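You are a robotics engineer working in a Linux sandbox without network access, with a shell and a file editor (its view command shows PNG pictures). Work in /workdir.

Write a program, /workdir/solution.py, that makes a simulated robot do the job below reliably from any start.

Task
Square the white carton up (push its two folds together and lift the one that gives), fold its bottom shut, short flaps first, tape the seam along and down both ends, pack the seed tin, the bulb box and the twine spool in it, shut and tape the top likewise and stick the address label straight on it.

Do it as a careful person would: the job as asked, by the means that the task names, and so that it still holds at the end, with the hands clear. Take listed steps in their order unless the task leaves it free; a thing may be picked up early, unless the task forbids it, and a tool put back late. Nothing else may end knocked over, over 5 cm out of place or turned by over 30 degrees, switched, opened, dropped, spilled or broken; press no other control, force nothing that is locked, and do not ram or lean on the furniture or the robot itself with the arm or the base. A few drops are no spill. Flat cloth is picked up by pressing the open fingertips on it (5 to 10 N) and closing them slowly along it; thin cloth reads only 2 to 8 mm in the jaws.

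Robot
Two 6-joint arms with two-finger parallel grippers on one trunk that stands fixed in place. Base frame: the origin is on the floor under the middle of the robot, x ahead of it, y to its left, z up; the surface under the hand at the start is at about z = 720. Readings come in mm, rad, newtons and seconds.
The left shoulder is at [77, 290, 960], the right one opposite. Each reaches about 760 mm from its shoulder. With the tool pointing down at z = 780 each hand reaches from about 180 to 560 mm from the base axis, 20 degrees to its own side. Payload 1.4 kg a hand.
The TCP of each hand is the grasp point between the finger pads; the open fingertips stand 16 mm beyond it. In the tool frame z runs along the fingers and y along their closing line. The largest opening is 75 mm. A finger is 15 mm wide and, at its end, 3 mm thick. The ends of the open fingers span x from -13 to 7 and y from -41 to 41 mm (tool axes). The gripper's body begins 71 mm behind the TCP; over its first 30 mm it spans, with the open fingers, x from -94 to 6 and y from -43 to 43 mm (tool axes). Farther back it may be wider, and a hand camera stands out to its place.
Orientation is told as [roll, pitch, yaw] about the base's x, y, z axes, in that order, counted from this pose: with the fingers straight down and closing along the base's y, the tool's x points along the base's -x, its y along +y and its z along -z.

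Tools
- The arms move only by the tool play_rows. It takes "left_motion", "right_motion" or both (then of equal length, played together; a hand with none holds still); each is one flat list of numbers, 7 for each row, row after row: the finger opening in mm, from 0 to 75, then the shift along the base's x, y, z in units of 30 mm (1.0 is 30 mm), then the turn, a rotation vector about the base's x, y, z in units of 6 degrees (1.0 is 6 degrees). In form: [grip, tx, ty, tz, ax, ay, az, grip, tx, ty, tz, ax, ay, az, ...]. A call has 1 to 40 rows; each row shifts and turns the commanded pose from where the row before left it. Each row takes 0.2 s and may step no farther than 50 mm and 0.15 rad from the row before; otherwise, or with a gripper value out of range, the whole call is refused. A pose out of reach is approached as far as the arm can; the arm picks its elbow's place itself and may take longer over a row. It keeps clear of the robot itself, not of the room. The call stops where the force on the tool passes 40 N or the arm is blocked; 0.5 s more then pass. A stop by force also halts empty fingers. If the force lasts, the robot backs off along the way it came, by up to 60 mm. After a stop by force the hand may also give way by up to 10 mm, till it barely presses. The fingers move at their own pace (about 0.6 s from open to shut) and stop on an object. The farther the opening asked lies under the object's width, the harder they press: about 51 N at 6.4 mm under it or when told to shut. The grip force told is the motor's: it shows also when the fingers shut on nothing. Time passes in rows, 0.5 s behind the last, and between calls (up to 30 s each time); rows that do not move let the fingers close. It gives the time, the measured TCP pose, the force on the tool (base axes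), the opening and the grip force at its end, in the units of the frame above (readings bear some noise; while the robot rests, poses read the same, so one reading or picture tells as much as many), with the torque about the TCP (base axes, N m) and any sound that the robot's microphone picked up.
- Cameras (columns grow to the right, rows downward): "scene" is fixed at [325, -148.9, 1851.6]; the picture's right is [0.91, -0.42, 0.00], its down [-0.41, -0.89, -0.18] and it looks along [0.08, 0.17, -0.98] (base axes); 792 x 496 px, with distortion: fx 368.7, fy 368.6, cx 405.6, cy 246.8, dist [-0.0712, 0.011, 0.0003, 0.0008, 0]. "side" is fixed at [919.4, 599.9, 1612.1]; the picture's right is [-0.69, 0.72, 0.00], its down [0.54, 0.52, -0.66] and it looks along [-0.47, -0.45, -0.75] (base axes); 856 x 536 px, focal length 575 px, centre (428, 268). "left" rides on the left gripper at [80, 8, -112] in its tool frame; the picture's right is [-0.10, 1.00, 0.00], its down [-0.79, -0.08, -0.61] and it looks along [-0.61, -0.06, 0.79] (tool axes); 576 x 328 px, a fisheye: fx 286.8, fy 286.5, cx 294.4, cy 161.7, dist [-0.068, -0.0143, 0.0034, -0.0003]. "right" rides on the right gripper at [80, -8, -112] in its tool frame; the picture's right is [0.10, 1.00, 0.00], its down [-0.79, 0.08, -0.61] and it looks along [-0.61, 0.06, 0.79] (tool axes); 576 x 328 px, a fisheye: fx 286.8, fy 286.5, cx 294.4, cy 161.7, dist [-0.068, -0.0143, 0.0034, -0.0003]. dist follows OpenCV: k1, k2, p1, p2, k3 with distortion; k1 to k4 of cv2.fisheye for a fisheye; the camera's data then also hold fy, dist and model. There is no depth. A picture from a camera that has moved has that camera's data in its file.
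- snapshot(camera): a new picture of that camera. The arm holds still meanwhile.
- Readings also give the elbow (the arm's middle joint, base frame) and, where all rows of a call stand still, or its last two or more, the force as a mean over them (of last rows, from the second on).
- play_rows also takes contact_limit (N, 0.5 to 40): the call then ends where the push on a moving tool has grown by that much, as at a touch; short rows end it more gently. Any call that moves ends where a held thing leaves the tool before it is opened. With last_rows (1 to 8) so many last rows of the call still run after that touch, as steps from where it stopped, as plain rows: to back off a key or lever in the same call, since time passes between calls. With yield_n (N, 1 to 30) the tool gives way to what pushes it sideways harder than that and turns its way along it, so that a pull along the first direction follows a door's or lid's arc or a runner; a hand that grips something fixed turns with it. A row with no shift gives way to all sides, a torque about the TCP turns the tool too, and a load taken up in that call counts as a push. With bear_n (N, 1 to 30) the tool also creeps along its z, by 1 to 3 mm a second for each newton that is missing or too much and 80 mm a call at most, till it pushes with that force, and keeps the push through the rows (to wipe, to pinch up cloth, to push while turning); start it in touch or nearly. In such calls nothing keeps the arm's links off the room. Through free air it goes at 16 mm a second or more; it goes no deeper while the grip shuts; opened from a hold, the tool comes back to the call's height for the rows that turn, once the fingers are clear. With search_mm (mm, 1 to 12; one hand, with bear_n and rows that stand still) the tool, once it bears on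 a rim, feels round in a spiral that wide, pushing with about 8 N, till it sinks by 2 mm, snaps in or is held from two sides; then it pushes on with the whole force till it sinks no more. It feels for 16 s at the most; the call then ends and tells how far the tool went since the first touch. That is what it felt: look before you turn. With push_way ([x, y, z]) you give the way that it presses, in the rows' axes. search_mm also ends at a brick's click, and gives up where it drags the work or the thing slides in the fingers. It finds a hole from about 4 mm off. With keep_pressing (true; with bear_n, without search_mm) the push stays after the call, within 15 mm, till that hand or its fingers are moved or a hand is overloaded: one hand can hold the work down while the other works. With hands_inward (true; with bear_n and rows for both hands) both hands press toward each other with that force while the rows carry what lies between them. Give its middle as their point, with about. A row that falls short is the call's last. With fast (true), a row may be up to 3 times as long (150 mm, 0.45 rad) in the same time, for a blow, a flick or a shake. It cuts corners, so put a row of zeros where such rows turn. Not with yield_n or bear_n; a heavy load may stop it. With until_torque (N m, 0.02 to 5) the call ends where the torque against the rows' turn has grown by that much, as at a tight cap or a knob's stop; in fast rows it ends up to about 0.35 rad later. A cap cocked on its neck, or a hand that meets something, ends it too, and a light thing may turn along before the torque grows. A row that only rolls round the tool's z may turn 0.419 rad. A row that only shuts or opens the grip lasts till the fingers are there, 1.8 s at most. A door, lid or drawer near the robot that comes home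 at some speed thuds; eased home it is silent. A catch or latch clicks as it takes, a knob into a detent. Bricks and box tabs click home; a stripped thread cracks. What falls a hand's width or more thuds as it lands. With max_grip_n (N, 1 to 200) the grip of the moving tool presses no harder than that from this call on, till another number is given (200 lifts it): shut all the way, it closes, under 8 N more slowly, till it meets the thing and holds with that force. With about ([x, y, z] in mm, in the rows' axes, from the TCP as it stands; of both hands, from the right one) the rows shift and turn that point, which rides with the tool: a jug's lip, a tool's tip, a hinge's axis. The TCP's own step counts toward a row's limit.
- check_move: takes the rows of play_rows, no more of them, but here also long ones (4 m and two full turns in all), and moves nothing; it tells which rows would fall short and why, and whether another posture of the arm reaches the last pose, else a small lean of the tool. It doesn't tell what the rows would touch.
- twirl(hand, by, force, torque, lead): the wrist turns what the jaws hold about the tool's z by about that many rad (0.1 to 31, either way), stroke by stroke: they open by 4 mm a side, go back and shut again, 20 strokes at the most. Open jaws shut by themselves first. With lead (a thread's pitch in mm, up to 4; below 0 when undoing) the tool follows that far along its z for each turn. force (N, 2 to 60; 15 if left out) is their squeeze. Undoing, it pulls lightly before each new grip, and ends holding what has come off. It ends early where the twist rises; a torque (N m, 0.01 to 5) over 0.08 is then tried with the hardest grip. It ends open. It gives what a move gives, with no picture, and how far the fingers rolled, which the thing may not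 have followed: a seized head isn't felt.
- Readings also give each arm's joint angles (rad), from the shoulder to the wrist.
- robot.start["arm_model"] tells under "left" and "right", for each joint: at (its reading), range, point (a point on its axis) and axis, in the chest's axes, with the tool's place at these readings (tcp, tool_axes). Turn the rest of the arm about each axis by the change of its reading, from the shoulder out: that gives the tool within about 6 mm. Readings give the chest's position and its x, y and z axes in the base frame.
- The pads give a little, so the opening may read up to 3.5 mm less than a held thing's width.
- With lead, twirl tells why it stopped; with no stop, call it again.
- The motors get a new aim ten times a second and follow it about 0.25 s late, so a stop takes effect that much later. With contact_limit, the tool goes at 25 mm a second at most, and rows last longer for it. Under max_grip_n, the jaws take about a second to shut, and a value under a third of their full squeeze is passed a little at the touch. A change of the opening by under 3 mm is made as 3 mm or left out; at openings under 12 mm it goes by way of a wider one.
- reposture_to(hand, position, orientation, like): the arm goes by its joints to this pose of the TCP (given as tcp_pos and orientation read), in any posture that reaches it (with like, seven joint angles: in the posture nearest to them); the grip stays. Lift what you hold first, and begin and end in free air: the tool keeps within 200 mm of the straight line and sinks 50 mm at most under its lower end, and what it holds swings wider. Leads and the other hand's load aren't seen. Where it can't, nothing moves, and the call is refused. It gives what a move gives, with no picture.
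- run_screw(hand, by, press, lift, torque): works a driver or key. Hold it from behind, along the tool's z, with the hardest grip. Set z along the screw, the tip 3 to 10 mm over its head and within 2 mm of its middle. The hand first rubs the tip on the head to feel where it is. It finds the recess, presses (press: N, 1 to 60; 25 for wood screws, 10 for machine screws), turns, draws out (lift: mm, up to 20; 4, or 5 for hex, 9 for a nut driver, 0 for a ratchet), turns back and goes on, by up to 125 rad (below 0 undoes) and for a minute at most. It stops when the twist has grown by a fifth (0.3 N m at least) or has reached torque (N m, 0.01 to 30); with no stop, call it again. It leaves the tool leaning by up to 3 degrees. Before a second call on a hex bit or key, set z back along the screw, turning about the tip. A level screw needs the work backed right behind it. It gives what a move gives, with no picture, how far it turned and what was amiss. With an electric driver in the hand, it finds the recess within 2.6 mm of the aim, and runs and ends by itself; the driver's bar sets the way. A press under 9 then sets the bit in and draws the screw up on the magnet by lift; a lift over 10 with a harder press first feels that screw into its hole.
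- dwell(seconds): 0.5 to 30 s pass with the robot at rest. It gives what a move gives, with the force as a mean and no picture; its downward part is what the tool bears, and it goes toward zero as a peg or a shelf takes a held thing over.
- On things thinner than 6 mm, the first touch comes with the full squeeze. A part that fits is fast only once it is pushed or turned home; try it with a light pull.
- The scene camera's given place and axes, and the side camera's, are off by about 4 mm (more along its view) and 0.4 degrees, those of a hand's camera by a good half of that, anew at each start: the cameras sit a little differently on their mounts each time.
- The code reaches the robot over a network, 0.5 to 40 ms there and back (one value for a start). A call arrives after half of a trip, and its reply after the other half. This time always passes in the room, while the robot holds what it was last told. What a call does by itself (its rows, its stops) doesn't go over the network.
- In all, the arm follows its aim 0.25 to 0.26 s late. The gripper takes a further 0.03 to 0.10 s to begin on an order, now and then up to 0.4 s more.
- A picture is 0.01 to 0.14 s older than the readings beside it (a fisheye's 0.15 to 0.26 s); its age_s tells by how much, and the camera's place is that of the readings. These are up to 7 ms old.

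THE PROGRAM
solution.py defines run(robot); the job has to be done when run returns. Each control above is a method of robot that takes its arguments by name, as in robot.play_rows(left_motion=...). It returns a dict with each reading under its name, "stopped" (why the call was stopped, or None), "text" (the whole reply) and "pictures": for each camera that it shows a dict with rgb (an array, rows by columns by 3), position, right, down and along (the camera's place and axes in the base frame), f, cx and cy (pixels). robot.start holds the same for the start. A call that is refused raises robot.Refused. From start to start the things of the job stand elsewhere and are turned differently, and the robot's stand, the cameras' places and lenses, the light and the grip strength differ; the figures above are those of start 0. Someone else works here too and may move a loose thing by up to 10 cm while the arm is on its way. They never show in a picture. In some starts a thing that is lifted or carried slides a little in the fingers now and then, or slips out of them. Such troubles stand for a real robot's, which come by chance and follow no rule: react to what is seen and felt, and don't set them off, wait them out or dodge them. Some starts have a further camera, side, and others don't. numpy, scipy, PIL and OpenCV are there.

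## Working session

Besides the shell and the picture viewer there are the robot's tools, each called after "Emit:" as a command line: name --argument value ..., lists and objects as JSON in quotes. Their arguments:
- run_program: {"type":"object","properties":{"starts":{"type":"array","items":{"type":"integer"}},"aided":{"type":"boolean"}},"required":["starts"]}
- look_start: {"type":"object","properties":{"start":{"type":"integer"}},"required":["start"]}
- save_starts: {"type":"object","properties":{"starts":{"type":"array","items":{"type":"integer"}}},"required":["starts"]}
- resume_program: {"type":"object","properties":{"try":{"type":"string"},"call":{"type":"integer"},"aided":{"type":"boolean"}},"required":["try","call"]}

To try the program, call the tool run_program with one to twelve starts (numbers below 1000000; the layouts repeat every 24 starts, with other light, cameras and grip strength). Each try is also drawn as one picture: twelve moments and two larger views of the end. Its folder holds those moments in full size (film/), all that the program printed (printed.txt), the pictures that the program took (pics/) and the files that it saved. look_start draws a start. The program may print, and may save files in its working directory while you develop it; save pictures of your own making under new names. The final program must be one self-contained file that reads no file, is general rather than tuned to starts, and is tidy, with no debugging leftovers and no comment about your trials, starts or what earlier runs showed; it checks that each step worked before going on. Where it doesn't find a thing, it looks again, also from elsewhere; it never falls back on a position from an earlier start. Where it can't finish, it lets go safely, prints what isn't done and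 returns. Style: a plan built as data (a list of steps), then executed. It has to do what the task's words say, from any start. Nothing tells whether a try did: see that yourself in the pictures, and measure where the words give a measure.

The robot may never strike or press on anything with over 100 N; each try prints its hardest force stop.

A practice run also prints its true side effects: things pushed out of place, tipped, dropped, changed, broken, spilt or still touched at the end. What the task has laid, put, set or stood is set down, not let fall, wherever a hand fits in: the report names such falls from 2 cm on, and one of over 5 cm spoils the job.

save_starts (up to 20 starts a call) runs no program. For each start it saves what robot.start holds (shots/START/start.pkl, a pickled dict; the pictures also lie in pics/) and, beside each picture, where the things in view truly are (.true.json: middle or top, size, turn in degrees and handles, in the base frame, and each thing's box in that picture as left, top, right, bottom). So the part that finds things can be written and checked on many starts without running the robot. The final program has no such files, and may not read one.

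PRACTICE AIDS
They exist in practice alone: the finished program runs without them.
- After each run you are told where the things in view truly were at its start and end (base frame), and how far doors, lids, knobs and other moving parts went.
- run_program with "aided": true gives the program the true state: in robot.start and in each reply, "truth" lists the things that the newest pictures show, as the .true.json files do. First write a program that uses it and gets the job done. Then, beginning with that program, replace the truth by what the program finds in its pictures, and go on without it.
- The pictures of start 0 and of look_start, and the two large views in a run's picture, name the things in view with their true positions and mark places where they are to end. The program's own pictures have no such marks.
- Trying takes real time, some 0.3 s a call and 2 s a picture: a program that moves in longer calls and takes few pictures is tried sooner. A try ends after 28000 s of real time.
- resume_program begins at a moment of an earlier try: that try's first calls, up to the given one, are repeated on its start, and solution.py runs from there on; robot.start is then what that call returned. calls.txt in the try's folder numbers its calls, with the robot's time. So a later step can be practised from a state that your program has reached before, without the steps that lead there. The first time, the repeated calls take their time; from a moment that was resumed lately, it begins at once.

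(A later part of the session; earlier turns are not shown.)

```bash
cd /workdir/dev/src; cat 00_head.py 10_camera.py 15_shapes.py 20_arm.py
```

```text
"""Set up a flat carton, pack it, tape it shut and label it, with two soft-jointed arms.

Lengths are in mm and angles in degrees (joint angles in rad). A pose is a 4 x 4 matrix.
"""
import re
from collections import namedtuple
from contextlib import suppress
from functools import lru_cache
from itertools import product

import cv2
import numpy as np
from scipy import ndimage
from scipy.optimize import least_squares
from scipy.spatial.distance import cdist
from scipy.spatial.transform import Rotation

TABLE = 720.0
X, Y, Z = np.eye(3)
inverse = np.linalg.inv
norm = np.linalg.norm


class Failed(Exception):
    """A step did not work."""


# ---------------------------------------------------------------- geometry

def unit(vector):
    vector = np.asarray(vector, float)
    return vector / (norm(vector, axis=-1, keepdims=True) + 1e-12)


def wrap(angle, period=360.0):
    return (angle + period / 2) % period - period / 2


def sin(angle):
    return np.sin(np.radians(angle))


def cos(angle):
    return np.cos(np.radians(angle))


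def bearing(vector):
    return np.degrees(np.arctan2(vector[1], vector[0]))


def shift(x=0.0, y=0.0, z=0.0):
    pose = np.eye(4)
    pose[:3, 3] = x, y, z
    return pose


def rx(angle):
    c, s = cos(angle), sin(angle)
    return np.array([[1, 0, 0, 0], [0, c, -s, 0], [0, s, c, 0], [0, 0, 0, 1.0]])


def ry(angle):
    c, s = cos(angle), sin(angle)
    return np.array([[c, 0, s, 0], [0, 1, 0, 0], [-s, 0, c, 0], [0, 0, 0, 1.0]])


def rz(angle):
    c, s = cos(angle), sin(angle)
    return np.array([[c, -s, 0, 0], [s, c, 0, 0], [0, 0, 1, 0], [0, 0, 0, 1.0]])


def twist(six):
    """The pose made of a shift and a rotation vector."""
    pose = shift(*six[:3])
    pose[:3, :3] = cv2.Rodrigues(np.radians(np.asarray(six[3:], float)))[0]
    return pose


def nudged(pose, six):
    """The pose shifted, and turned about its own origin, in the base's axes."""
    result = shift(*(pose[:3, 3] + six[:3]))
    result[:3, :3] = twist(six)[:3, :3] @ pose[:3, :3]
    return result


def difference(start, end):
    """The six numbers that nudge one pose onto the other."""
    turn = Rotation.from_matrix(end[:3, :3] @ start[:3, :3].T).as_rotvec(degrees=True)
    return np.r_[end[:3, 3] - start[:3, 3], turn]


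def between(start, end, part):
    return nudged(start, difference(start, end) * part)


def close(pose, other, distance, turn):
    """Whether two poses agree, as seen from above."""
    off = difference(pose, other)
    return norm(off[:2]) < distance and abs(off[5]) < turn


def carry(pose, points):
    return np.asarray(points, float) @ pose[:3, :3].T + pose[:3, 3]


def on_table(x, y, yaw):
    return shift(x, y, TABLE) @ rz(yaw)
# ---------------------------------------------------------------- pictures

class Picture:
    """An image together with its camera's lens and pose."""

    def __init__(self, data, pose=None):
        self.rgb = np.asarray(data["rgb"], np.uint8)
        self.grey = cv2.GaussianBlur(self.rgb.astype(np.float32).mean(2), (0, 0), 0.7)
        self.focal = np.array([data["f"], data.get("fy", data["f"])])
        self.centre = np.array([data["cx"], data["cy"]])
        self.fisheye = data.get("model") == "fisheye"
        self.dist = np.r_[data.get("dist", []), np.zeros(5)]
        self.usable = np.ones(self.grey.shape, np.uint8)
        if pose is None:
            pose = np.eye(4)
            pose[:3] = np.stack([data[key] for key in ("right", "down", "along", "position")], 1)
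        self.pose = pose

    def project(self, points, pose=None):
        x, y, z = np.moveaxis(carry(inverse(self.pose if pose is None else pose), points), -1, 0)
        k = self.dist
        if self.fisheye:
            radius = np.maximum(np.hypot(x, y), 1e-9)
            angle = np.minimum(np.arctan2(radius, z), 1.6)
            gain = angle * np.polyval([k[3], k[2], k[1], k[0], 1], angle ** 2) / radius
            u, v = x * gain, y * gain
        else:
            x, y = x / np.maximum(z, 1), y / np.maximum(z, 1)
            r2 = x * x + y * y
            gain = np.polyval([k[4], k[1], k[0], 1], r2)
            u = x * gain + 2 * k[2] * x * y + k[3] * (r2 + 2 * x * x)
            v = y * gain + 2 * k[3] * x * y + k[2] * (r2 + 2 * y * y)
        return np.stack([u, v], -1) * self.focal + self.centre

    def colours(self, points):
        """The colours seen at a grid of points; black where the picture has none."""
        pixels = self.project(points).astype(np.float32)
        seen = cv2.remap(self.usable, pixels, None, cv2.INTER_NEAREST)
        return cv2.remap(self.rgb, pixels, None, cv2.INTER_LINEAR) * seen[..., None]

    def profiles(self, points, along, outward, reach, pose=None, image=None):
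        """Brightness across edges, in quarter-pixel steps, with its pixels and normals."""
        middle = self.project(points, pose)
        tangent = unit(self.project(points + along, pose) - middle)
        normal = tangent[:, ::-1] * [1, -1]
        normal *= np.sign(((self.project(points + outward, pose) - middle) * normal).sum(1))[:, None]
        pixels = middle[:, None] + normal[:, None] * np.arange(-reach, reach + 0.01, 0.25)[:, None]
        image = self.grey if image is None else image
        values = np.mean([read_at(image, pixels + step * tangent[:, None]) for step in (-2.4, -0.8, 0.8, 2.4)], 0)
        return values, pixels, normal, read_at(self.usable, pixels, 0).min(1) > 0


def read_at(image, pixels, order=1):
    return ndimage.map_coordinates(image, [pixels[..., 1], pixels[..., 0]], order=order)


def grid(pose, xs, ys):
    """Points in the pose's xy plane, as rows along x."""
    x, y = np.meshgrid(xs, ys)
    return carry(pose, np.stack([x, y, np.zeros_like(x)], -1))
# ---------------------------------------------------------------- shapes

Block = namedtuple("Block", "pose half")


def block(pose, xs, ys, zs):
    """The block that spans these ranges in the pose's frame."""
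    spans = np.array([xs, ys, zs], float)
    return Block(pose @ shift(*spans.mean(1)), abs(spans[:, 1] - spans[:, 0]) / 2)


def beads(start, end, count):
    """Balls (x, y, z, radius) in a row."""
    return np.linspace(start, end, count)


def moved(pose, balls):
    return np.c_[carry(pose, balls[:, :3]), balls[:, 3]]


def gap(balls, blocks):
    """The least distance between balls and blocks."""
    poses, halves = (np.array(part) for part in zip(*blocks))
    beyond = abs((balls[:, :3] - poses[:, None, :3, 3]) @ poses[:, :3, :3]) - halves[:, None]
    return (norm(beyond.clip(0), axis=2) + beyond.max(2).clip(None, 0) - balls[:, 3]).min()


def apart(balls, others):
    return (cdist(balls[:, :3], others[:, :3]) - balls[:, 3:] - others[:, 3]).min()


FOREARM_SHAPE = np.vstack([(0, 0, 0, 50), beads((40, 0, 55, 38), (245, 0, 60, 38), 6)])
WRIST_SHAPE = np.array([(0, 0, 0, 35), (0, 0, 60, 33), *((24 * cos(a), 24 * sin(a), 85, 9) for a in range(0, 360, 30))])


@lru_cache
def hand_shape(opening):
    """The hand as balls in the tool frame."""
    parts = [beads((-44, 0, -112, 33), (-44, 0, -166, 36), 3), beads((-10, 0, -121, 7), (70, 0, -121, 8), 6),
             beads((87, -8, -121, 14), (87, 8, -121, 14), 2)]
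    parts += [beads((-80, y, z, 15), (-8, y, z, 15), 5) for y in (-30, 0, 30) for z in (-72, -90)]
    for s in (1, -1):
        parts.append(beads((-58, s * (58 - opening / 3), -76, 7), (-30, s * (58 - opening / 3), -76, 7), 3))
        for edge in ([(3, 14, 2), (3, 4, 3), (3, -8, 3), (1, -22, 5), (-3, -40, 9), (-6, -56, 12)],
                     [(-3, 14, 2), (-10, 6, 3), (-21, -9, 3), (-31, -27, 6), (-42, -45, 9), (-60, -56, 12)]):
            parts.append([(x, s * (opening / 2 + r), z, r) for x, z, r in edge])
    return np.vstack(parts)


LENGTH, WIDTH, HEIGHT, FLAP = 213.0, 153.0, 101.0, 75.5
FAR, LEFT, NEAR, RIGHT = range(4)
SHUT = 90.0


class Carton(namedtuple("Carton", "pose corner flaps", defaults=(90.0, (0.0,) * 8))):
    """The opened carton: its middle (x along the seam, z toward the end in work), a corner's angle, its flaps' angles.

    The sides are numbered round z from +x; flaps 0 to 3 are at the end in work, 4 to 7 at the other.
    """

    def wall(self, side):
        """The middle of a wall, x outward."""
        frame = self.pose @ rz(180 * (side // 2))
        if side % 2:
            return frame @ rz(self.corner) @ shift(WIDTH / 2) @ rz(90 - self.corner)
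        return frame @ shift(LENGTH / 2) @ rz(self.corner - 90)

    def flap(self, index, angle=None):
        """The middle of a flap's crease, x out of its outer face, z toward its edge."""
        angle = self.flaps[index] if angle is None else angle
        return self.wall(index % 4) @ rx(180 * (index // 4)) @ shift(z=HEIGHT / 2 - 3.5 * (1 - index % 2)) @ ry(-angle)

    @property
    def seam(self):
        return self.pose @ shift(z=HEIGHT / 2)

    def folded(self, angles):
        return self._replace(flaps=tuple(angles.get(i, angle) for i, angle in enumerate(self.flaps)))

    def sheared(self, corner):
        """With another corner angle; lying on its side, it stays on the table."""
        rise = (sin(corner) - sin(self.corner)) * WIDTH / 2 * abs(self.pose[2, 1])
        return self._replace(pose=shift(z=rise) @ self.pose, corner=corner)

    def flap_panel(self, index, angle=None):
        half = (WIDTH, LENGTH)[index % 2] / 2 - 3
        return block(self.flap(index, angle), (-1.5, 1.5), (-half, half), (0, FLAP))

    def panels(self):
        """The eight flaps and the four walls as blocks."""
        return ([self.flap_panel(i) for i in range(8)]
                + [Block(self.wall(i), np.array([3, (WIDTH, LENGTH)[i % 2], HEIGHT]) / 2) for i in range(4)])


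# The tape gun's frame: in the middle of its roller, x from the handle to the nose, y toward the roll,
# z along the roller (up, as the gun lies).
ROLLER, HANDLE, HUB = 12.0, 33.3, np.array([-105.0, 58.0, 0.0])
GUN_SHAPE = np.vstack(
    [beads((-280, HANDLE, 0, 17), (-170, HANDLE, 0, 17), 7), [(*HUB, 30)]]
    + [beads((0, 0, z, 12), (-60, 25, z, 12), 5) for z in (-17, 0, 17)]
    + [[(*HUB + [41 * cos(a), 41 * sin(a), z], 14) for a in range(0, 360, 30)] for z in (-15, 15)])
# ---------------------------------------------------------------- arms

JOINT_LOW = np.array([-2.583, -1.536, 0.035, -1.536, 0.035, -2.059])
JOINT_HIGH = np.array([3.019, 2.059, 3.054, 1.536, 3.107, 2.059])
UPPER_ARM, FOREARM, ELBOW_KINK = 264.0, np.hypot(245, 60), np.arctan2(60, 245)
FLANGE = shift(166.3, 0, -44) @ ry(90)
STIFFNESS = np.array([80.0, 80, 80, 10, 10, 10])          # of the motors, N m / rad
GIVE = np.radians([0.07, 0.07, 0.08, 0.55, 0.55, 0.55])   # behind the motors, rad / N m
BACKLASH = np.radians([0.15, 0, 0, 0, 0.1, 0.12])
FRICTION = np.radians([0.35, 0.35, 0.35, 0.85, 0.85, 0.7])  # how far each joint stays behind its command
GEARING = np.radians([0.14, 0.135, 0.16, 0.4, 0.4, 0.4])  # how much farther for each N m that it bears
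DROOP = np.radians([0.1, 0.2, 0.2, 0.05, 0.1, 0.05])
LEAD = np.array([0, 0, 0, 0.7, 0.4, 0.4])                 # rows by which the wrist trails the other joints
FINGERTIP = 16.0
PARKED = np.array([-1.0, -0.25, 1.95, 0.95, 1.57, 0.0])


def tool(tip, heading=0.0, tilt=0.0, roll=0.0):
    """The hand with its fingertips at a point, tilted from upright to point toward a heading."""
    return shift(*tip) @ rz(heading) @ ry(-tilt) @ rz(roll) @ ry(180) @ shift(z=-FINGERTIP)


# What an arm does in one leg: where to (a pose or joint angles), the finger opening, the push at the end.
Order = namedtuple("Order", "to grip push", defaults=(None, None, (0, 0, 0)))
# One moment of a leg: the joint angles, the way in which each joint goes, the push, the finger opening.
Stage = namedtuple("Stage", "q way push grip")


class Arm:
    """One arm: its kinematics, its errors as calibrated, and what it was last told."""

    def __init__(self, name, side):
        self.name, self.side = name, side
        self.base = np.array([60, 300 * side, 960.0])
        self.mount = shift(79.55, 7.75 * side, -112) @ rz(5.6 * side) @ ry(-37.8) @ rz(90)
        self.errors = np.zeros(15)      # joint zeros, the base's place, the camera's mount
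        self.friction = FRICTION
        self.trim = np.zeros((2, 6))    # friction and bias beyond the usual, at the present place
        self.unload()
        self.push = np.zeros(3)
        self.grip = 75.0
        self.way = np.zeros(6)          # the direction in which each joint last moved
        self.aim = self.sent = self.joints = self.width = self.force = None

    def unload(self):
        self.load = (0.0, np.zeros(3))  # weight in N and its place in the tool frame
        self.held = np.zeros((0, 4))    # the shape of what the hand holds
        self.taken = None               # its name, the place it came from, and the grasp
        self.point = Z * FINGERTIP      # where pushes act, in the tool frame

    def links(self, q):
        """The frames of the six joints and of the tool."""
        a, s = np.degrees(q), self.side
        frames = [shift(*self.base) @ rz(-s * a[0])]
        for step in (shift(20) @ ry(a[1]), shift(z=UPPER_ARM) @ ry(a[2] - 90), shift(245, 0, 60) @ ry(a[3]),
                     shift(74) @ rz(s * (a[4] - 90)), rx(-s * a[5]), FLANGE):
            frames.append(frames[-1] @ step)
        return frames

    def solve(self, pose):
        """Nominal joint angles for a pose, and their margin to the limits (negative: out of reach)."""
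        wrist = carry(pose, [-44, 0, -166.3]) - self.base
        yaw = bearing(wrist)
        fingers = (rz(-yaw) @ pose)[:3, 2]
        pitch = np.radians(wrap(bearing([fingers[0], -fingers[2]]) - 60) + 60)
        swing = np.arcsin(np.clip(fingers[1], -1, 1))
        out, up = norm(wrist[:2]) - 20 - 74 * np.cos(pitch), wrist[2] + 74 * np.sin(pitch)
        bend = (out ** 2 + up ** 2 - UPPER_ARM ** 2 - FOREARM ** 2) / (2 * UPPER_ARM * FOREARM)
        elbow = np.arccos(np.clip(bend, -1, 0.995))
        shoulder = np.arctan2(out, up) - np.arctan2(FOREARM * np.sin(elbow), UPPER_ARM + FOREARM * np.cos(elbow))
        rest = (rz(yaw) @ ry(np.degrees(pitch)) @ rz(np.degrees(swing))).T @ pose @ ry(-90)
        q = np.array([-self.side * np.radians(yaw), shoulder, elbow + ELBOW_KINK,
                      pitch + np.pi / 2 - shoulder - elbow - ELBOW_KINK, np.pi / 2 + self.side * swing,
                      -self.side * np.arctan2(rest[2, 1], rest[1, 1])])
        return q, min((q - JOINT_LOW).min(), (JOINT_HIGH - q).min(), 2 * (0.98 - bend))

    def jacobian(self, frames, point):
        """How a point of the tool moves with each joint, in m / rad."""
        axes = np.array([-self.side * frames[0][:3, 2], frames[1][:3, 1], frames[2][:3, 1], frames[3][:3, 1],
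                         self.side * frames[4][:3, 2], -self.side * frames[5][:3, 0]])
        return np.cross(axes, point - np.array([frame[:3, 3] for frame in frames[:6]])) / 1000

    def load_torque(self, frames):
        return -self.load[0] * self.jacobian(frames, carry(frames[6], self.load[1]))[:, 2]
< truncated lines 353-358 >
...4, (0, 0, 0)), (7, 6, (-40, 0, -105))):
            torque[:link] -= weight * self.jacobian(frames, carry(frames[link], place))[:link, 2]
        return torque * GIVE

    def true_pose(self, bent, errors=None):
        errors = self.errors if errors is None else errors
        return shift(*errors[6:9]) @ self.links(bent + np.radians(errors[:6]))[6]

    def camera_pose(self, bent, errors=None):
        errors = self.errors if errors is None else errors
        return self.true_pose(bent, errors) @ nudged(self.mount, errors[9:15])

    def joints_for(self, pose):
        """The motor angles that truly bring the tool to a pose, and their margin."""
        q, margin = self.solve(shift(*-self.errors[6:9]) @ pose)
        q = q - np.radians(self.errors[:6]) - self.sag(q)
        return q, min(margin + 0.1, (q - JOINT_LOW).min(), (JOINT_HIGH - q).min(), q[2] - ELBOW_KINK - 0.2)

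    def shape(self, q, opening):
        """The forearm, the wrist and the hand as balls."""
        frames = [shift(*self.errors[6:9]) @ frame for frame in self.links(q + np.radians(self.errors[:6]))]
        return np.vstack([moved(frames[2], FOREARM_SHAPE), moved(frames[4], WRIST_SHAPE),
                          moved(self.true_pose(q + self.sag(q)), np.vstack([hand_shape(opening), self.held]))])

    @property
    def bent(self):
        return self.joints + self.sag(self.joints) - BACKLASH * self.way

    @property
    def pose(self):
        """Where the tool is."""
        return self.true_pose(self.bent)

    @property
    def goal(self):
        """Where the tool was last sent."""
        return self.true_pose(self.aim + self.sag(self.aim))

    @property
    def parked(self):
        return norm(self.aim - PARKED) < 0.01

    @property
    def tip(self):
        return carry(self.pose, self.point)

    @property
    def lag(self):
        """How far the fingertips are held back from their goal."""
        return carry(self.goal, self.point) - self.tip

    def view(self, target, heading, tilt, roll, distance):
        """The pose from which the hand's camera sees a point just ahead of the fingers."""
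        hand = tool((0, 0, 0), heading, tilt, roll)
        eye = target - hand[:3, :3] @ unit([-0.42, 0, 0.9]) * distance
        return shift(*(eye - (hand @ self.mount)[:3, 3])) @ hand

    def ease(self, poses, opening, blocks):
        """How easily the arm takes some poses: the least of its room in mm and its joints' margin in 0.01 rad."""
        joints, margins = zip(*map(self.joints_for, poses))
        if min(margins) < 0:
            return 100 * min(margins) - 10
        return min(100 * min(margins), *(gap(self.shape(q, opening), blocks) for q in joints))

    def choose(self, options, poses, opening, blocks, enough=14):
        """The first option whose poses come easily enough, or else the easiest."""
        best = (-np.inf, None)
        for option in options:
            best = max(best, (self.ease(poses(option), opening, blocks), option), key=lambda pair: pair[0])
            if best[0] >= enough:
                break
        if best[0] < -18:
            raise Failed(f"the {self.name} hand has no reach or no room")
        return best[1]

    def route(self, end, opening, blocks, other):
        """Eleven sets of joint angles that lead to others, clear of blocks and the other arm."""
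        chance = np.random.default_rng(0)

        def room(q):
            balls = self.shape(q, opening)
            return min(gap(balls, blocks), apart(balls, other) - 10, norm(balls[7, :2] - self.base[:2]) - 70)

        def escape(q):
            """Short steps from a tight place into the open."""
            way = [q]
            for _ in range(4):
                if room(q) < 38:
                    steps = q + unit(chance.normal(size=(40, 6))) * [0.08, 0.08, 0.08, 0.12, 0.12, 0.1]
                    q = max([q, *steps.clip(JOINT_LOW + 0.03, JOINT_HIGH - 0.03)],
                            key=lambda step: room(step) + room((way[-1] + step) / 2))
                way.append(q)
            return way
        out, back = escape(self.aim), escape(end)
        wanted, best = min(36, room(out[-1]), room(back[-1])) - 4, (-np.inf, None)
        for spread in np.linspace(0, 0.7, 200):
            via = chance.normal(size=6) * [0.7, 0.7, 0.7, 0.7, 0.7, 1] - [0, 0.8, 0.2, 0, 0, 0]
            via = np.clip((out[-1] + back[-1]) / 2 + spread * via, JOINT_LOW + [0.2, 0.2, 0.6, 0.1, 0.2, 0.1], JOINT_HIGH - 0.15)
            least = wanted
            for part, q in product(np.linspace(0.07, 1, 12), (out[-1], back[-1])):
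                least = min(least, room(q + (via - q) * part))
                if least <= best[0]:
                    break
            else:
                best = least, via
                if least == wanted:
                    break
        if best[0] < min(8, wanted - 8):
            raise Failed(f"the {self.name} arm finds no free way")
        return np.array([*out, best[1], *back[::-1]])

    def leg(self, start, target, count):
        """Joint angles along a straight leg to a pose, or to other joint angles."""
        parts = np.arange(1, count + 1) / count
        if target.ndim == 1:
            return [start + (target - start) * part for part in parts]
        origin = self.true_pose(start + self.sag(start))
        whole = difference(origin, target)
        path = [self.joints_for(nudged(origin, whole * part)) for part in parts]
        if min(margin for _, margin in path) < -0.12:
            raise Failed(f"the {self.name} hand cannot reach {target[:3, 3].round()}")
        return [q for q, _ in path]

    def command(self, stage):
        """The pose to ask for so that the joints, against friction and load, come to their angles and give a push."""
        frames = self.links(stage.q)
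        torque = self.jacobian(frames, carry(frames[6], self.point)) @ stage.push
        friction = self.friction + self.trim[0] + GEARING * abs(torque - self.sag(stage.q) / GIVE)
        q = stage.q + friction * stage.way + self.trim[1] - DROOP + (torque - self.load_torque(frames)) / STIFFNESS
        return self.links(np.clip(q, JOINT_LOW + 0.01, JOINT_HIGH - 0.01))[6]

    def slackened(self, stage):
        """The stage with friction bearing part of the load, where the command is far enough off to seem blocked."""
        frames = self.links(stage.q)
        if self.load[0] < 2 or norm((self.command(stage) - frames[6])[:3, 3]) < 42:
            return stage
        return stage._replace(way=0.4 * np.sign(self.load_torque(frames).round(2)))

    def follow(self, order, count):
        """The stages of one leg; the first only takes up the friction."""
        path = np.array([self.aim] + self.leg(self.aim, self.aim if order.to is None else order.to, count))
        pushes = np.linspace(self.push, self.push if order.to is None else order.push, count + 1)
        steps = np.diff(path, axis=0)
        self.aim, self.push = path[-1], pushes[-1]
        self.grip = self.grip if order.grip is None else float(order.grip)
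        stages = []
        for q, came, goes, push in zip(path, [steps[0], *steps], [0, *steps[1:], 0], pushes):
            self.way = np.clip(self.way + came / np.radians(0.15), -1, 1)
            stages.append(Stage(q + LEAD * goes, self.way, push, self.grip))
        return stages

    def learn(self):
        """Trim the commands by what the joints lack of their aim, and set out for the rest."""
        lack = np.clip(self.aim - self.joints, -0.015, 0.015)
        lack *= abs(lack) > 0.0015
        self.trim = np.clip(self.trim + [lack * self.way / 2, lack * abs(self.way) / 2], -0.012, 0.012)
        self.way = np.where(lack, np.sign(lack), self.way)

    def duration(self, order, speed):
        """The rows that a leg needs."""
        rows = 0 if order.grip is None else abs(order.grip - self.grip) / 25
        if order.to is not None:
            whole = difference(self.goal, order.to if order.to.ndim == 2 else self.true_pose(order.to))
            rows = max(rows, max(norm(whole[:3]), 3 * norm(whole[3:])) / (0.2 * speed))
        return int(np.ceil(rows))


class Rig:
    """Both arms and the cameras."""

    def __init__(self, robot):
        self.robot = robot
        self.left, self.right = self.arms = Arm("left", 1), Arm("right", -1)
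        self.read(robot.start)
        for arm in self.arms:
            arm.aim, arm.sent = arm.joints, arm.links(arm.joints)[6]

    def read(self, reply):
        for arm in self.arms:
            arm.joints = np.delete(reply[arm.name + "_joint angles"], 2)
            arm.width = reply[arm.name + "_width"]
            arm.force = np.array(reply[arm.name + "_ft_force"])
        return reply

    def wait(self, seconds=0.5):
        self.read(self.robot.dwell(seconds=seconds))

    def send(self, arm, q):
        """Command joint angles by an absolute order, so that the arm's command is known."""
        pose = arm.links(q)[6]
        angles = Rotation.from_matrix((pose @ ry(180))[:3, :3]).as_euler("xyz")
        with suppress(self.robot.Refused):
            self.read(self.robot.reposture_to(hand=arm.name, position=pose[:3, 3].tolist(), orientation=angles.tolist(),
                                              like=np.insert(q, 2, 0).tolist()))
        arm.sent = pose

    def anchor(self, arm, q):
        self.send(arm, q)
        arm.aim, arm.way, arm.push = q, np.zeros(6), np.zeros(3)

    def move(self, *legs, speed=150.0, **options):
        """Play legs one after another.

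        A leg maps arms to an Order or just its target, and may set its own "speed" in mm/s or least "rows".
        """
        moving = [arm for arm in self.arms if any(arm in leg for leg in legs)]
        stages = [stage for leg in legs for stage in self.stages(moving, leg, leg.get("speed", speed), leg is legs[0])]
        hitches = 0
        while stages:
            rows, numbers = self.call_rows(moving, stages)
            motions = {arm.name + "_motion": rows[:, i].ravel().tolist() for i, arm in enumerate(moving)}
            reply = self.read(self.robot.play_rows(**motions, **options))
            last = re.search(r"(?:out of reach|stopped in).*?row (\d+)", reply["text"])
            reached = numbers[int(last[1]) - 1 if last else -1]
            hitches += bool(last)
            if reply["stopped"] or hitches > 3:
                for arm, stage in zip(moving, stages[reached]):
                    arm.grip = stage.grip
                for arm in self.arms:
                    self.anchor(arm, arm.joints)
                raise Failed(reply["stopped"] or "a pose is out of reach")
            for arm, stage in zip(moving, stages[reached]) if last else ():
                self.send(arm, arm.solve(arm.command(stage))[0])
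            stages = stages[reached + 1:]

    @staticmethod
    def stages(moving, leg, speed, from_rest):
        """The stages of one leg for all moving arms, whose aims are brought up to date."""
        orders = [leg.get(arm, Order()) for arm in moving]
        orders = [order if isinstance(order, Order) else Order(order) for order in orders]
        count = max(leg.get("rows", 1), *(arm.duration(order, speed) for arm, order in zip(moving, orders)))
        ways = np.array([arm.way for arm in moving])
        stages = list(zip(*(arm.follow(order, count) for arm, order in zip(moving, orders))))
        turning = abs(ways - [stage.way for stage in stages[0]]).max() > 1
        return stages if from_rest or turning else stages[1:]

    @staticmethod
    def call_rows(moving, stages):
        """The rows of one call, for as many stages as fit in, and the number of the stage that each row belongs to."""
        rows, numbers = [], []

        def add(stage):
            steps = np.array([difference(arm.sent, arm.command(own)) for arm, own in zip(moving, stage)])
            parts = int(max(norm(steps[:, :3], axis=1).max() / 49, norm(steps[:, 3:], axis=1).max() / 8.5)) + 1
            rows.extend([np.c_[[own.grip for own in stage], steps / parts / [30, 30, 30, 6, 6, 6]]] * parts)
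            numbers.extend([number] * parts)
            for arm, step in zip(moving, steps):
                arm.sent = nudged(arm.sent, step)
        for number, stage in enumerate(stages):
            add(stage)
            if len(rows) >= 32:
                break
        slack = [arm.slackened(own) for arm, own in zip(moving, stage)]
        if any(a is not b for a, b in zip(slack, stage)):
            for ending in (stage, stage, slack):
                add(ending)
        return np.array(rows), numbers

    def travel(self, orders, blocks, speed=240.0):
        """Take hands through free air by their joints, together where they keep apart."""
        ways = {arm: np.tile(arm.aim, (11, 1)) for arm in self.arms}
        for arm, order in orders.items():
            other, arm.trim = self.arms[arm is self.left], np.zeros((2, 6))
            end = order.to if order.to.ndim == 1 else arm.joints_for(order.to)[0]
            ways[arm] = arm.route(end.clip(JOINT_LOW + 0.03, JOINT_HIGH - 0.03), max(arm.grip, order.grip or 0), blocks,
                                  other.shape(ways[other][-1], other.grip))
        sweeps = [[arm.shape(q, 75) for q in np.linspace(way[:-1], way[1:], 5, axis=1).reshape(-1, 6)]
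                  for arm, way in ways.items()]
        distances = [apart(*pair) for pair in zip(*sweeps)]
        together = min(distances) >= min(40, distances[0], distances[-1]) - 2
        for group in [orders] if together else [[arm] for arm in orders]:
            self.move(*({arm: Order(ways[arm][i], orders[arm].grip if i > 4 else None) for arm in group}
                        for i in range(1, 11) if i == 5 or any((ways[arm][i] != ways[arm][i - 1]).any() for arm in group)),
                      speed=speed)

    def shut(self, force, *arms):
        self.move({**{arm: Order(grip=0) for arm in arms}, "rows": 6}, max_grip_n=force)

    def settle(self, *arms, within=1.2):
        """Bring hands that hang in free air closer to their goals."""
        for _ in range(4):
            self.wait()
            off = [arm for arm in arms if norm(arm.lag) > within]
            if not off:
                return
            for arm in off:
                arm.learn()
            self.move({arm: Order() for arm in off})

    def touch(self, arm, pose, force):
        """Land the fingertips gently, then press; tell how much higher than planned they rest."""
        self.move({arm: shift(z=15) @ pose}, {arm: shift(z=-2) @ pose, "speed": 25}, {arm: Order(pose, push=-force * Z), "rows": 3})
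        return -arm.lag[2]

    def scene(self):
        return Picture(self.robot.snapshot(camera="scene")["pictures"]["scene"])

    def glance(self, *arms):
        """Pictures from hand cameras, once the arms have come to rest."""
        self.wait()
        return [Picture(self.robot.snapshot(camera=arm.name)["pictures"][arm.name], arm.camera_pose(arm.bent))
                for arm in arms]
```

```bash
cd /workdir/dev/src; cat 30_flat.py 35_things.py 50_job.py
```

```text
# ---------------------------------------------------------------- the flat carton, and calibration on it
# Its frame: x from the fold that stays on the table to the fold that gives, y toward the top flaps.

def flat_features():
    """Points on the flat carton's outline and dark lines: place, outward normal, is it a line."""
    lines = [((-180, -42), (-180, 42), -X, 0), ((180.3, -45), (180.3, 45), X, 0), ((-31, -40), (-31, 40), X, 1)]
    for s in (1, -1):
        lines += [((-172, s * 122.6), (-38, s * 122.6), s * Y, 0), ((-24, s * 126.7), (172, s * 126.7), s * Y, 0),
                  ((-176.9, s * 54), (-176.9, s * 118), -X, 0), ((177, s * 56), (177, s * 122), X, 0),
                  ((-31.1, s * 56), (-31.1, s * 118), X, 1),
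                  ((-170, s * 46.8), (-40, s * 46.8), Y, 1), ((-20, s * 50.7), (170, s * 50.7), Y, 1)]
    rows = []
    for start, end, normal, dark in lines:
        for x, y in np.linspace(start, end, int(norm(np.subtract(end, start)) / 7)):
            rows.append([x, y, np.interp(x, [-180, -30], [7, 12.3]), *normal, dark])
    rows = np.array(rows)
    return rows[:, :3], rows[:, 3:6], rows[:, 6] > 0


FLAT_POINTS, FLAT_NORMALS, FLAT_LINES = flat_features()
FLAT_SLOTS = FLAT_LINES & (abs(FLAT_POINTS[:, 1]) > 55)


def match_flat(picture, camera, flat, reach):
    """Where the flat carton's features show, within some pixels of where they are expected."""
    points, outward = carry(flat, FLAT_POINTS), FLAT_NORMALS @ flat[:3, :3].T
    values, pixels, normals, usable = picture.profiles(points, np.cross(outward, Z), outward, reach + 3, camera)
    strength = np.where(FLAT_LINES[:, None], (values[:, 24:] + values[:, :-24]) / 2 - values[:, 12:-12],
                        values[:, 10:-14] - values[:, 14:-10])
    best = strength.argmax(1)
    found = usable & (strength.max(1) > 2.5) & (best > 0) & (best < strength.shape[1] - 1)
    if reach > 6 or not picture.fisheye:
        found &= ~FLAT_LINES | FLAT_SLOTS
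    else:   # a cut edge that faces the camera shows its thickness
        found &= FLAT_LINES | (((camera[:3, 3] - points) * outward).sum(1) < 0) | (FLAT_NORMALS[:, 1] != 0)
    return FLAT_POINTS[found], pixels[np.arange(len(best)), best + 12][found], normals[found]


def fit_flat(picture, poses, start, reaches):
    """Fit numbers from which poses() makes the camera's and the flat carton's pose."""
    for reach in reaches:
        points, pixels, normals = match_flat(picture, *poses(start), reach)

        def misfit(x):
            camera, flat = poses(x)
            return np.r_[((picture.project(carry(flat, points), camera) - pixels) * normals).sum(1),
                         (x - start) * reach / 300]
        fit = least_squares(misfit, start, loss="cauchy", f_scale=reach / 6, max_nfev=15)
        start = fit.x
    return fit, int((abs(fit.fun[:-len(start)]) < 0.8).sum())


def find_flat(picture):
    """The flat carton's pose in a picture from above, or None."""
    xs, ys = np.arange(50, 900, 4.0), np.arange(-520, 520, 4.0)
    view = picture.colours(grid(shift(z=TABLE + 10), xs, ys)).min(2).astype(np.float32)
    view = cv2.GaussianBlur(np.log(view + 20), (0, 0), 0.8)
    slopes = [cv2.Sobel(view, -1, *order) / 8 for order in ((1, 0), (0, 1))]
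    damping = np.hypot(*slopes) + 0.04
    layers = [slope / damping for slope in slopes] + [np.clip(4 * (cv2.medianBlur(view, 5) - view), 0, 0.5)]
    best = (-np.inf,)
    for yaw in range(-180, 180, 2):
        cells = np.round(carry(rz(yaw), FLAT_POINTS)[:, :2] / 4).astype(int) + 56
        weights = np.c_[-carry(rz(yaw), FLAT_NORMALS)[:, :2] * ~FLAT_LINES[:, None], 3 * FLAT_SLOTS]
        score = 0
        for layer, weight in zip(layers, weights.T):
            kernel = np.zeros((113, 113), np.float32)
            np.add.at(kernel, (cells[:, 1], cells[:, 0]), weight)
            score = score + cv2.filter2D(layer, -1, kernel)
        row, column = np.unravel_index(score.argmax(), score.shape)
        best = max(best, (score.max(), xs[column], ys[row], yaw))
    fit, count = fit_flat(picture, lambda x: (picture.pose, on_table(*x)), np.array(best[1:]), (5, 3, 2))
    return on_table(*fit.x) if count > 90 else None


def locate_camera(picture, flat):
    """A hand camera's true pose from its view of the flat carton, and the weight of each direction; or None."""
    best = (0, None)
    for lean in [(0, 0)] + [(x, y) for x in (-4, 0, 4) for y in (-4, 0, 4) if x or y]:
        fit, count = fit_flat(picture, lambda x: (nudged(picture.pose, x), flat), np.array([0, 0, 0, *lean, 0.0]),
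                              (28, 20, 12, 8, 5, 3, 2))
        if count > best[0]:
            best = count, fit
        if count > 150:
            break
    count, fit = best
    if count < 100:
        return None
    spread = inverse(fit.jac.T @ fit.jac) + np.diag([0.6, 0.6, 0.6, 0.15, 0.15, 0.15]) ** 2
    return nudged(picture.pose, fit.x), np.linalg.cholesky(inverse(spread)).T


def fingertip_pixels(arm, picture, backdrop):
    """Where the tips of the open fingers show against the brightest backdrop seen."""
    tips = []
    for tip in ([6, -39.3, 15], [6, 39.3, 15]):
        u, v = picture.project(tip, arm.mount).astype(int)
        patch = cv2.resize(backdrop[v - 25:v + 45, u - 30:u + 30], None, fx=4, fy=4, interpolation=cv2.INTER_CUBIC)
        labels, _ = ndimage.label(patch < np.percentile(patch, [4, 60]).mean())
        rows, columns = np.nonzero(labels == np.bincount(labels[labels > 0]).argmax())
        end = rows < rows.min() + 12
        tips.append((tip, np.array([u - 30, v - 25]) + (np.array([columns[end].mean(), rows.min()]) - 1.5) / 4))
    return tips


def calibrate(arm, views, flat):
    """Fit the arm's errors to its camera's views (picture, joint angles) of the flat carton."""
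    backdrop = np.max([picture.grey for picture, _ in views], 0)
    usable = ndimage.binary_erosion(backdrop > 0.55 * np.percentile(backdrop, 85), iterations=2).astype(np.uint8)
    lens = views[0][0]
    tips = fingertip_pixels(arm, lens, backdrop)
    usual = np.array([1, 1, 1, 3, 3, 3, 12, 12, 8, 2.5, 2.5, 2.5, 0.3, 0.3, 0.3])
    sights = []

    def misfit(errors):
        mount = nudged(arm.mount, errors[9:])
        return np.concatenate([errors / usual] + [(lens.project(tip, mount) - pixel) / 0.7 for tip, pixel in tips]
                              + [weight @ difference(seen, arm.camera_pose(bent, errors))
                                 for bent, seen, weight in sights])
    for picture, bent in views:
        picture.usable, picture.pose = usable, arm.camera_pose(bent)
        found = locate_camera(picture, flat)
        if found:
            sights.append((bent, *found))
            arm.errors = least_squares(misfit, arm.errors, loss="soft_l1", f_scale=2).x
    return len(sights) >= 5 and np.median(abs(misfit(arm.errors))) < 2
# ---------------------------------------------------------------- the loose things
# A thing's frame lies on the table under its middle, x along its length.

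TIN, BULBS, SPOOL, FEEDER, LABEL, GUN = "seed tin", "bulb box", "twine spool", "feeder", "label", "tape gun"
SIZES = {TIN: (95, 56, 28), BULBS: (105, 55, 40), SPOOL: (52, 52, 40), FEEDER: (118, 120, 75), LABEL: (114, 76, 75)}
WEIGHTS = {TIN: 1.1, BULBS: 1.5, SPOOL: 0.5, GUN: 4.0}
GUN_REST = shift(z=29)
COMPASS = np.array([(cos(a), sin(a)) for a in range(0, 360, 10)])
WORKTOP = grid(shift(z=TABLE), np.arange(230, 900, 10.0), np.arange(-740, 740, 10.0))

# Tests on red, green and blue, taken relative to the table's.
TINTS = {
    TIN: lambda r, g, b: (g > 1.14 * r) & (g > 1.14 * b) & (g > 0.2),
    BULBS: lambda r, g, b: (b > 1.25 * g) & (r > 1.08 * g) & (b > r) & (b > 0.2),
    SPOOL: lambda r, g, b: (r > 1.33 * b) & (g > 0.74 * r) & (g > 1.15 * b) & (r > 0.3),
    LABEL: lambda r, g, b: (b > 1.3) & (b > 0.8 * r),
    GUN: lambda r, g, b: (r > 2.1 * g) & (b > 0.62 * g) & (r > 0.3),
}


def cuboid(xs, ys, zs):
    return np.array([(x, y, z) for x in np.linspace(*xs, 3) for y in np.linspace(*ys, 3) for z in zs])


def ring(x, y, z, radius):
    return np.c_[radius * COMPASS + (x, y), np.full(len(COMPASS), z)]


def outline(name):
    """Points that span the coloured part of a thing."""
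    if name == GUN:
        return np.vstack([ring(*HUB[:2], 55, 37), cuboid((-294, -171), (HANDLE - 10.5, HANDLE + 10.5), (13, 45))])
    length, width, height = SIZES[name]
    if name == SPOOL:
        return np.vstack([ring(0, 0, z, width / 2) for z in (0, height)])
    return cuboid((-length / 2, length / 2), (-width / 2, width / 2), (height * (name == LABEL), height))


def solids(name, pose):
    """A thing on the table as blocks."""
    if name == GUN:
        return [block(pose, (-296, -160), (HANDLE - 12, HANDLE + 12), (0, 46)), block(pose, (-70, 13), (-13, 45), (0, 58)),
                *(block(pose @ shift(*HUB) @ rz(a), (-55, 55), (-23, 23), (0, 58)) for a in (0, 45, 90, 135))]
    length, width, height = SIZES[name]
    return [block(pose, (-length / 2, length / 2), (-width / 2, width / 2), ((height - 1) * (name == LABEL), height))]


def balanced(picture):
    """The picture's red, green and blue relative to the table's."""
    colours = picture.colours(WORKTOP[20:-20, 15:-15]).reshape(-1, 3)
    return np.moveaxis(picture.rgb / np.median(colours[colours.min(1) > 25], 0), 2, 0)


def patches(picture, name):
    """The sizeable patches of a thing's colour over the table: their pixels, about where they are, a pixel's size there."""
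    mask = TINTS[name](*balanced(picture))
    mask = ndimage.binary_propagation(ndimage.binary_erosion(mask), np.ones((3, 3)), mask)
    table = WORKTOP.reshape(-1, 3) + 25 * Z
    seen = picture.project(table)
    scales = norm(table - picture.pose[:3, 3], axis=1) / picture.focal[0]
    labels = mask * ndimage.label(ndimage.distance_transform_edt(~mask) <= 1 + 22 / scales.min() * (name == GUN))[0]
    for label in np.flatnonzero(np.bincount(labels[mask]) > 40):
        pixels = np.argwhere(labels == label)[:, ::-1]
        distances = norm(seen - pixels.mean(0), axis=1)
        scale = scales[distances.argmin()]
        if distances.min() * scale < 13 and 900 < len(pixels) * scale ** 2 < 24000:
            yield pixels, table[distances.argmin()], scale


def find_thing(picture, name):
    """A thing's pose from the hull of its coloured patch, or None."""
    points, best = outline(name), (2.0 if name == LABEL else 3.5, None)
    for pixels, place, scale in patches(picture, name):
        hull = (pixels @ COMPASS.T).max(0)

        def pose(x):
            return on_table(*x[:3]) @ shift(*-points.mean(0)[:2])

        def misfit(x):
            return np.r_[((picture.project(carry(pose(x), points)) @ COMPASS.T).max(0) - hull) * scale + x[3], x[3]]
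        for yaw in range(0, 360 if name == GUN else 180, 60):
            fit = least_squares(misfit, [*place[:2], yaw, 0], loss="soft_l1", f_scale=2, max_nfev=25)
            best = min(best, (np.sqrt(np.mean(fit.fun ** 2)), pose(fit.x)), key=lambda pair: pair[0])
    return best[1]


def find_label(picture):
    """The label on the feeder, x from its free end to the end that has the dark feeder round it; or None."""
    label = find_thing(picture, LABEL)
    if label is None:
        return None
    rim = shift(z=SIZES[FEEDER][2]), np.arange(62, 82, 4), np.arange(-50, 51, 10)
    return min((label @ rz(turn) for turn in (0, 180)), key=lambda pose: picture.colours(carry(pose, grid(*rim))).mean())


def face_view(picture, face, length, width):
    """A piece of a flat face, in grey and as if seen from straight above."""
    return np.float32(picture.colours(grid(face, np.arange(-length, length, 4) / 2, np.arange(-width, width, 4) / 2)).mean(2))


def find_print(picture, face, pattern):
    """By how much a pattern is turned on a face, or None if it does not show there."""
    match, turn = max((cv2.matchTemplate(face_view(picture, face @ rz(turn), 220, 180), pattern, cv2.TM_CCOEFF_NORMED).max(), turn)
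                      for turn in range(-45, 46))
    return turn if match > 0.6 else None


def find_board(picture, flat):
    """The instruction board that leans behind the work, as blocks."""
    points = grid(shift(z=TABLE), np.arange(620, 1000, 4.0), np.arange(-500, 500, 4.0))
    inside = (abs(carry(inverse(flat), points))[..., :2] < [192, 139]).all(-1)
    bright = (read_at(balanced(picture).min(0), picture.project(points)) > 1.25) & ~inside
    labels, count = ndimage.label(ndimage.binary_opening(ndimage.binary_fill_holes(bright), iterations=2))
    if not count:
        return []
    board = labels == np.bincount(labels[labels > 0]).argmax()
    x, y = points[board.any(1), board.argmax(1)[board.any(1)], :2].T
    line = least_squares(lambda k: np.polyval(k, y) - x, [0, np.median(x)], loss="cauchy", f_scale=4)
    y = y[abs(line.fun) < 60]
    foot = on_table(line.x[1], 0, -np.degrees(np.arctan(line.x[0])))
    return [block(foot @ ry(25), (0, 150), (y.min(), y.max()), (0, 300))]
# ---------------------------------------------------------------- knowing the table

# Views of the flat carton for calibration: inward heading, tilt, roll, the camera's distance.
VIEWS = ((95, 40, -5, 400), (65, 30, 35, 350), (5, 55, 125, 390), (-20, 55, 175, 300),
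         (-20, 30, 15, 360), (65, 10, -65, 370), (90, 50, -165, 400), (60, 55, -120, 380))
FIXED = [block(np.eye(4), (230, 2000), (-1500, 1500), (0, TABLE)), block(np.eye(4), (-200, 153), (-360, 360), (0, 960))]


class Bench(Rig):
    """The rig, and what is known about the things on the table."""

    def __init__(self, robot):
        super().__init__(robot)
        self.flat = self.carton = None
        self.outcomes = []      # the ways in which the carton may have come to lie since it was last seen
        self.things, self.board = {}, []

    def around(self, *without):
        """The board and the things on the table as blocks."""
        return self.board + [part for name, pose in self.things.items() if name not in without
                             for part in solids(name, pose)]

    def obstacles(self, *without):
        """All that an arm can run into, without the named things and the numbered panels of the carton."""
        panels = self.carton.panels() if self.carton else []
        return FIXED + self.around(*without) + [panel for i, panel in enumerate(panels) if i not in without]

    def go(self, orders, speed=240.0):
        self.travel({arm: to if isinstance(to, Order) else Order(to) for arm, to in orders.items()}, self.obstacles(), speed)

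    def park(self, *arms):
        away = [arm for arm in arms or self.arms if not arm.parked]
        if away:
            self.go({arm: PARKED for arm in away})
        for arm in away:
            self.anchor(arm, PARKED)

    def search(self, what, finder):
        """Look for something from above; if need be again, with the arms out of the way on this side or that."""
        for swing in (None, 0, -0.5, 0.5):
            if swing is not None:
                self.go({arm: PARKED + [swing, 0, 0, 0, 0, 0] for arm in self.arms})
            found = finder(self.scene())
            if found is not None:
                return found
        raise Failed(f"the {what} is not to be seen")

    def see_flat(self):
        self.flat = self.search("flat carton", find_flat)
        return self.flat

    def see_lying(self):
        """The pose that the lying carton would have if flat, and how far it is open."""
        self.flat, self.carton = self.search("carton", lambda picture: find_lying(picture, self.flat, self.shapes()))
        return self.flat, self.carton.corner if self.carton else 0

    def see_carton(self):
        guesses = self.outcomes or [self.carton]
        self.carton = self.search("carton", lambda picture: find_carton(picture, guesses, self.shapes()))
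        self.outcomes = []
        return self.carton

    def glimpse(self, flaps):
        """Look at the carton, whose flaps should be at these angles now, past the arms; give the picture."""
        guess, picture = self.carton.folded(flaps), self.scene()
        self.carton = find_carton(picture, [guess], self.shapes()) or guess
        return picture

    def see(self, name):
        self.things[name] = self.search(name, find_label if name == LABEL else lambda picture: find_thing(picture, name))
        if name == LABEL:
            self.things[FEEDER] = self.things[LABEL] @ shift(26)
        return self.things[name]

    def shapes(self):
        return np.vstack([arm.shape(arm.joints, arm.grip) for arm in self.arms])

    def survey(self):
        for arm in self.arms:
            self.anchor(arm, PARKED)
        self.board = find_board(self.scene(), self.see_flat())
        for name in (LABEL, TIN, BULBS, SPOOL, GUN):
            self.see(name)

    def calibrate_arms(self):
        for arm in self.arms:
            flat, views, stuck = self.see_flat(), [], np.zeros(6)
            for heading, tilt, roll, distance in VIEWS:
                poses = [arm.view(flat[:3, 3] + (x, 0, 10), -arm.side * heading, tilt, -arm.side * roll, distance)
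                         for x in (0, 40, -30, 80)]
                poses = [pose for pose in poses if arm.ease([pose], 75, self.obstacles()) > 10]
                if poses:
                    self.go({arm: Order(poses[0], 75)})
                    views.append((*self.glance(arm), arm.bent))
                    stuck += np.clip(arm.aim - arm.joints, -0.01, 0.01) * arm.way
            arm.friction = arm.friction + stuck / (len(views) + 4)
            self.park(arm)
            if not calibrate(arm, views, flat):
                raise Failed(f"the {arm.name} arm could not be calibrated")
```

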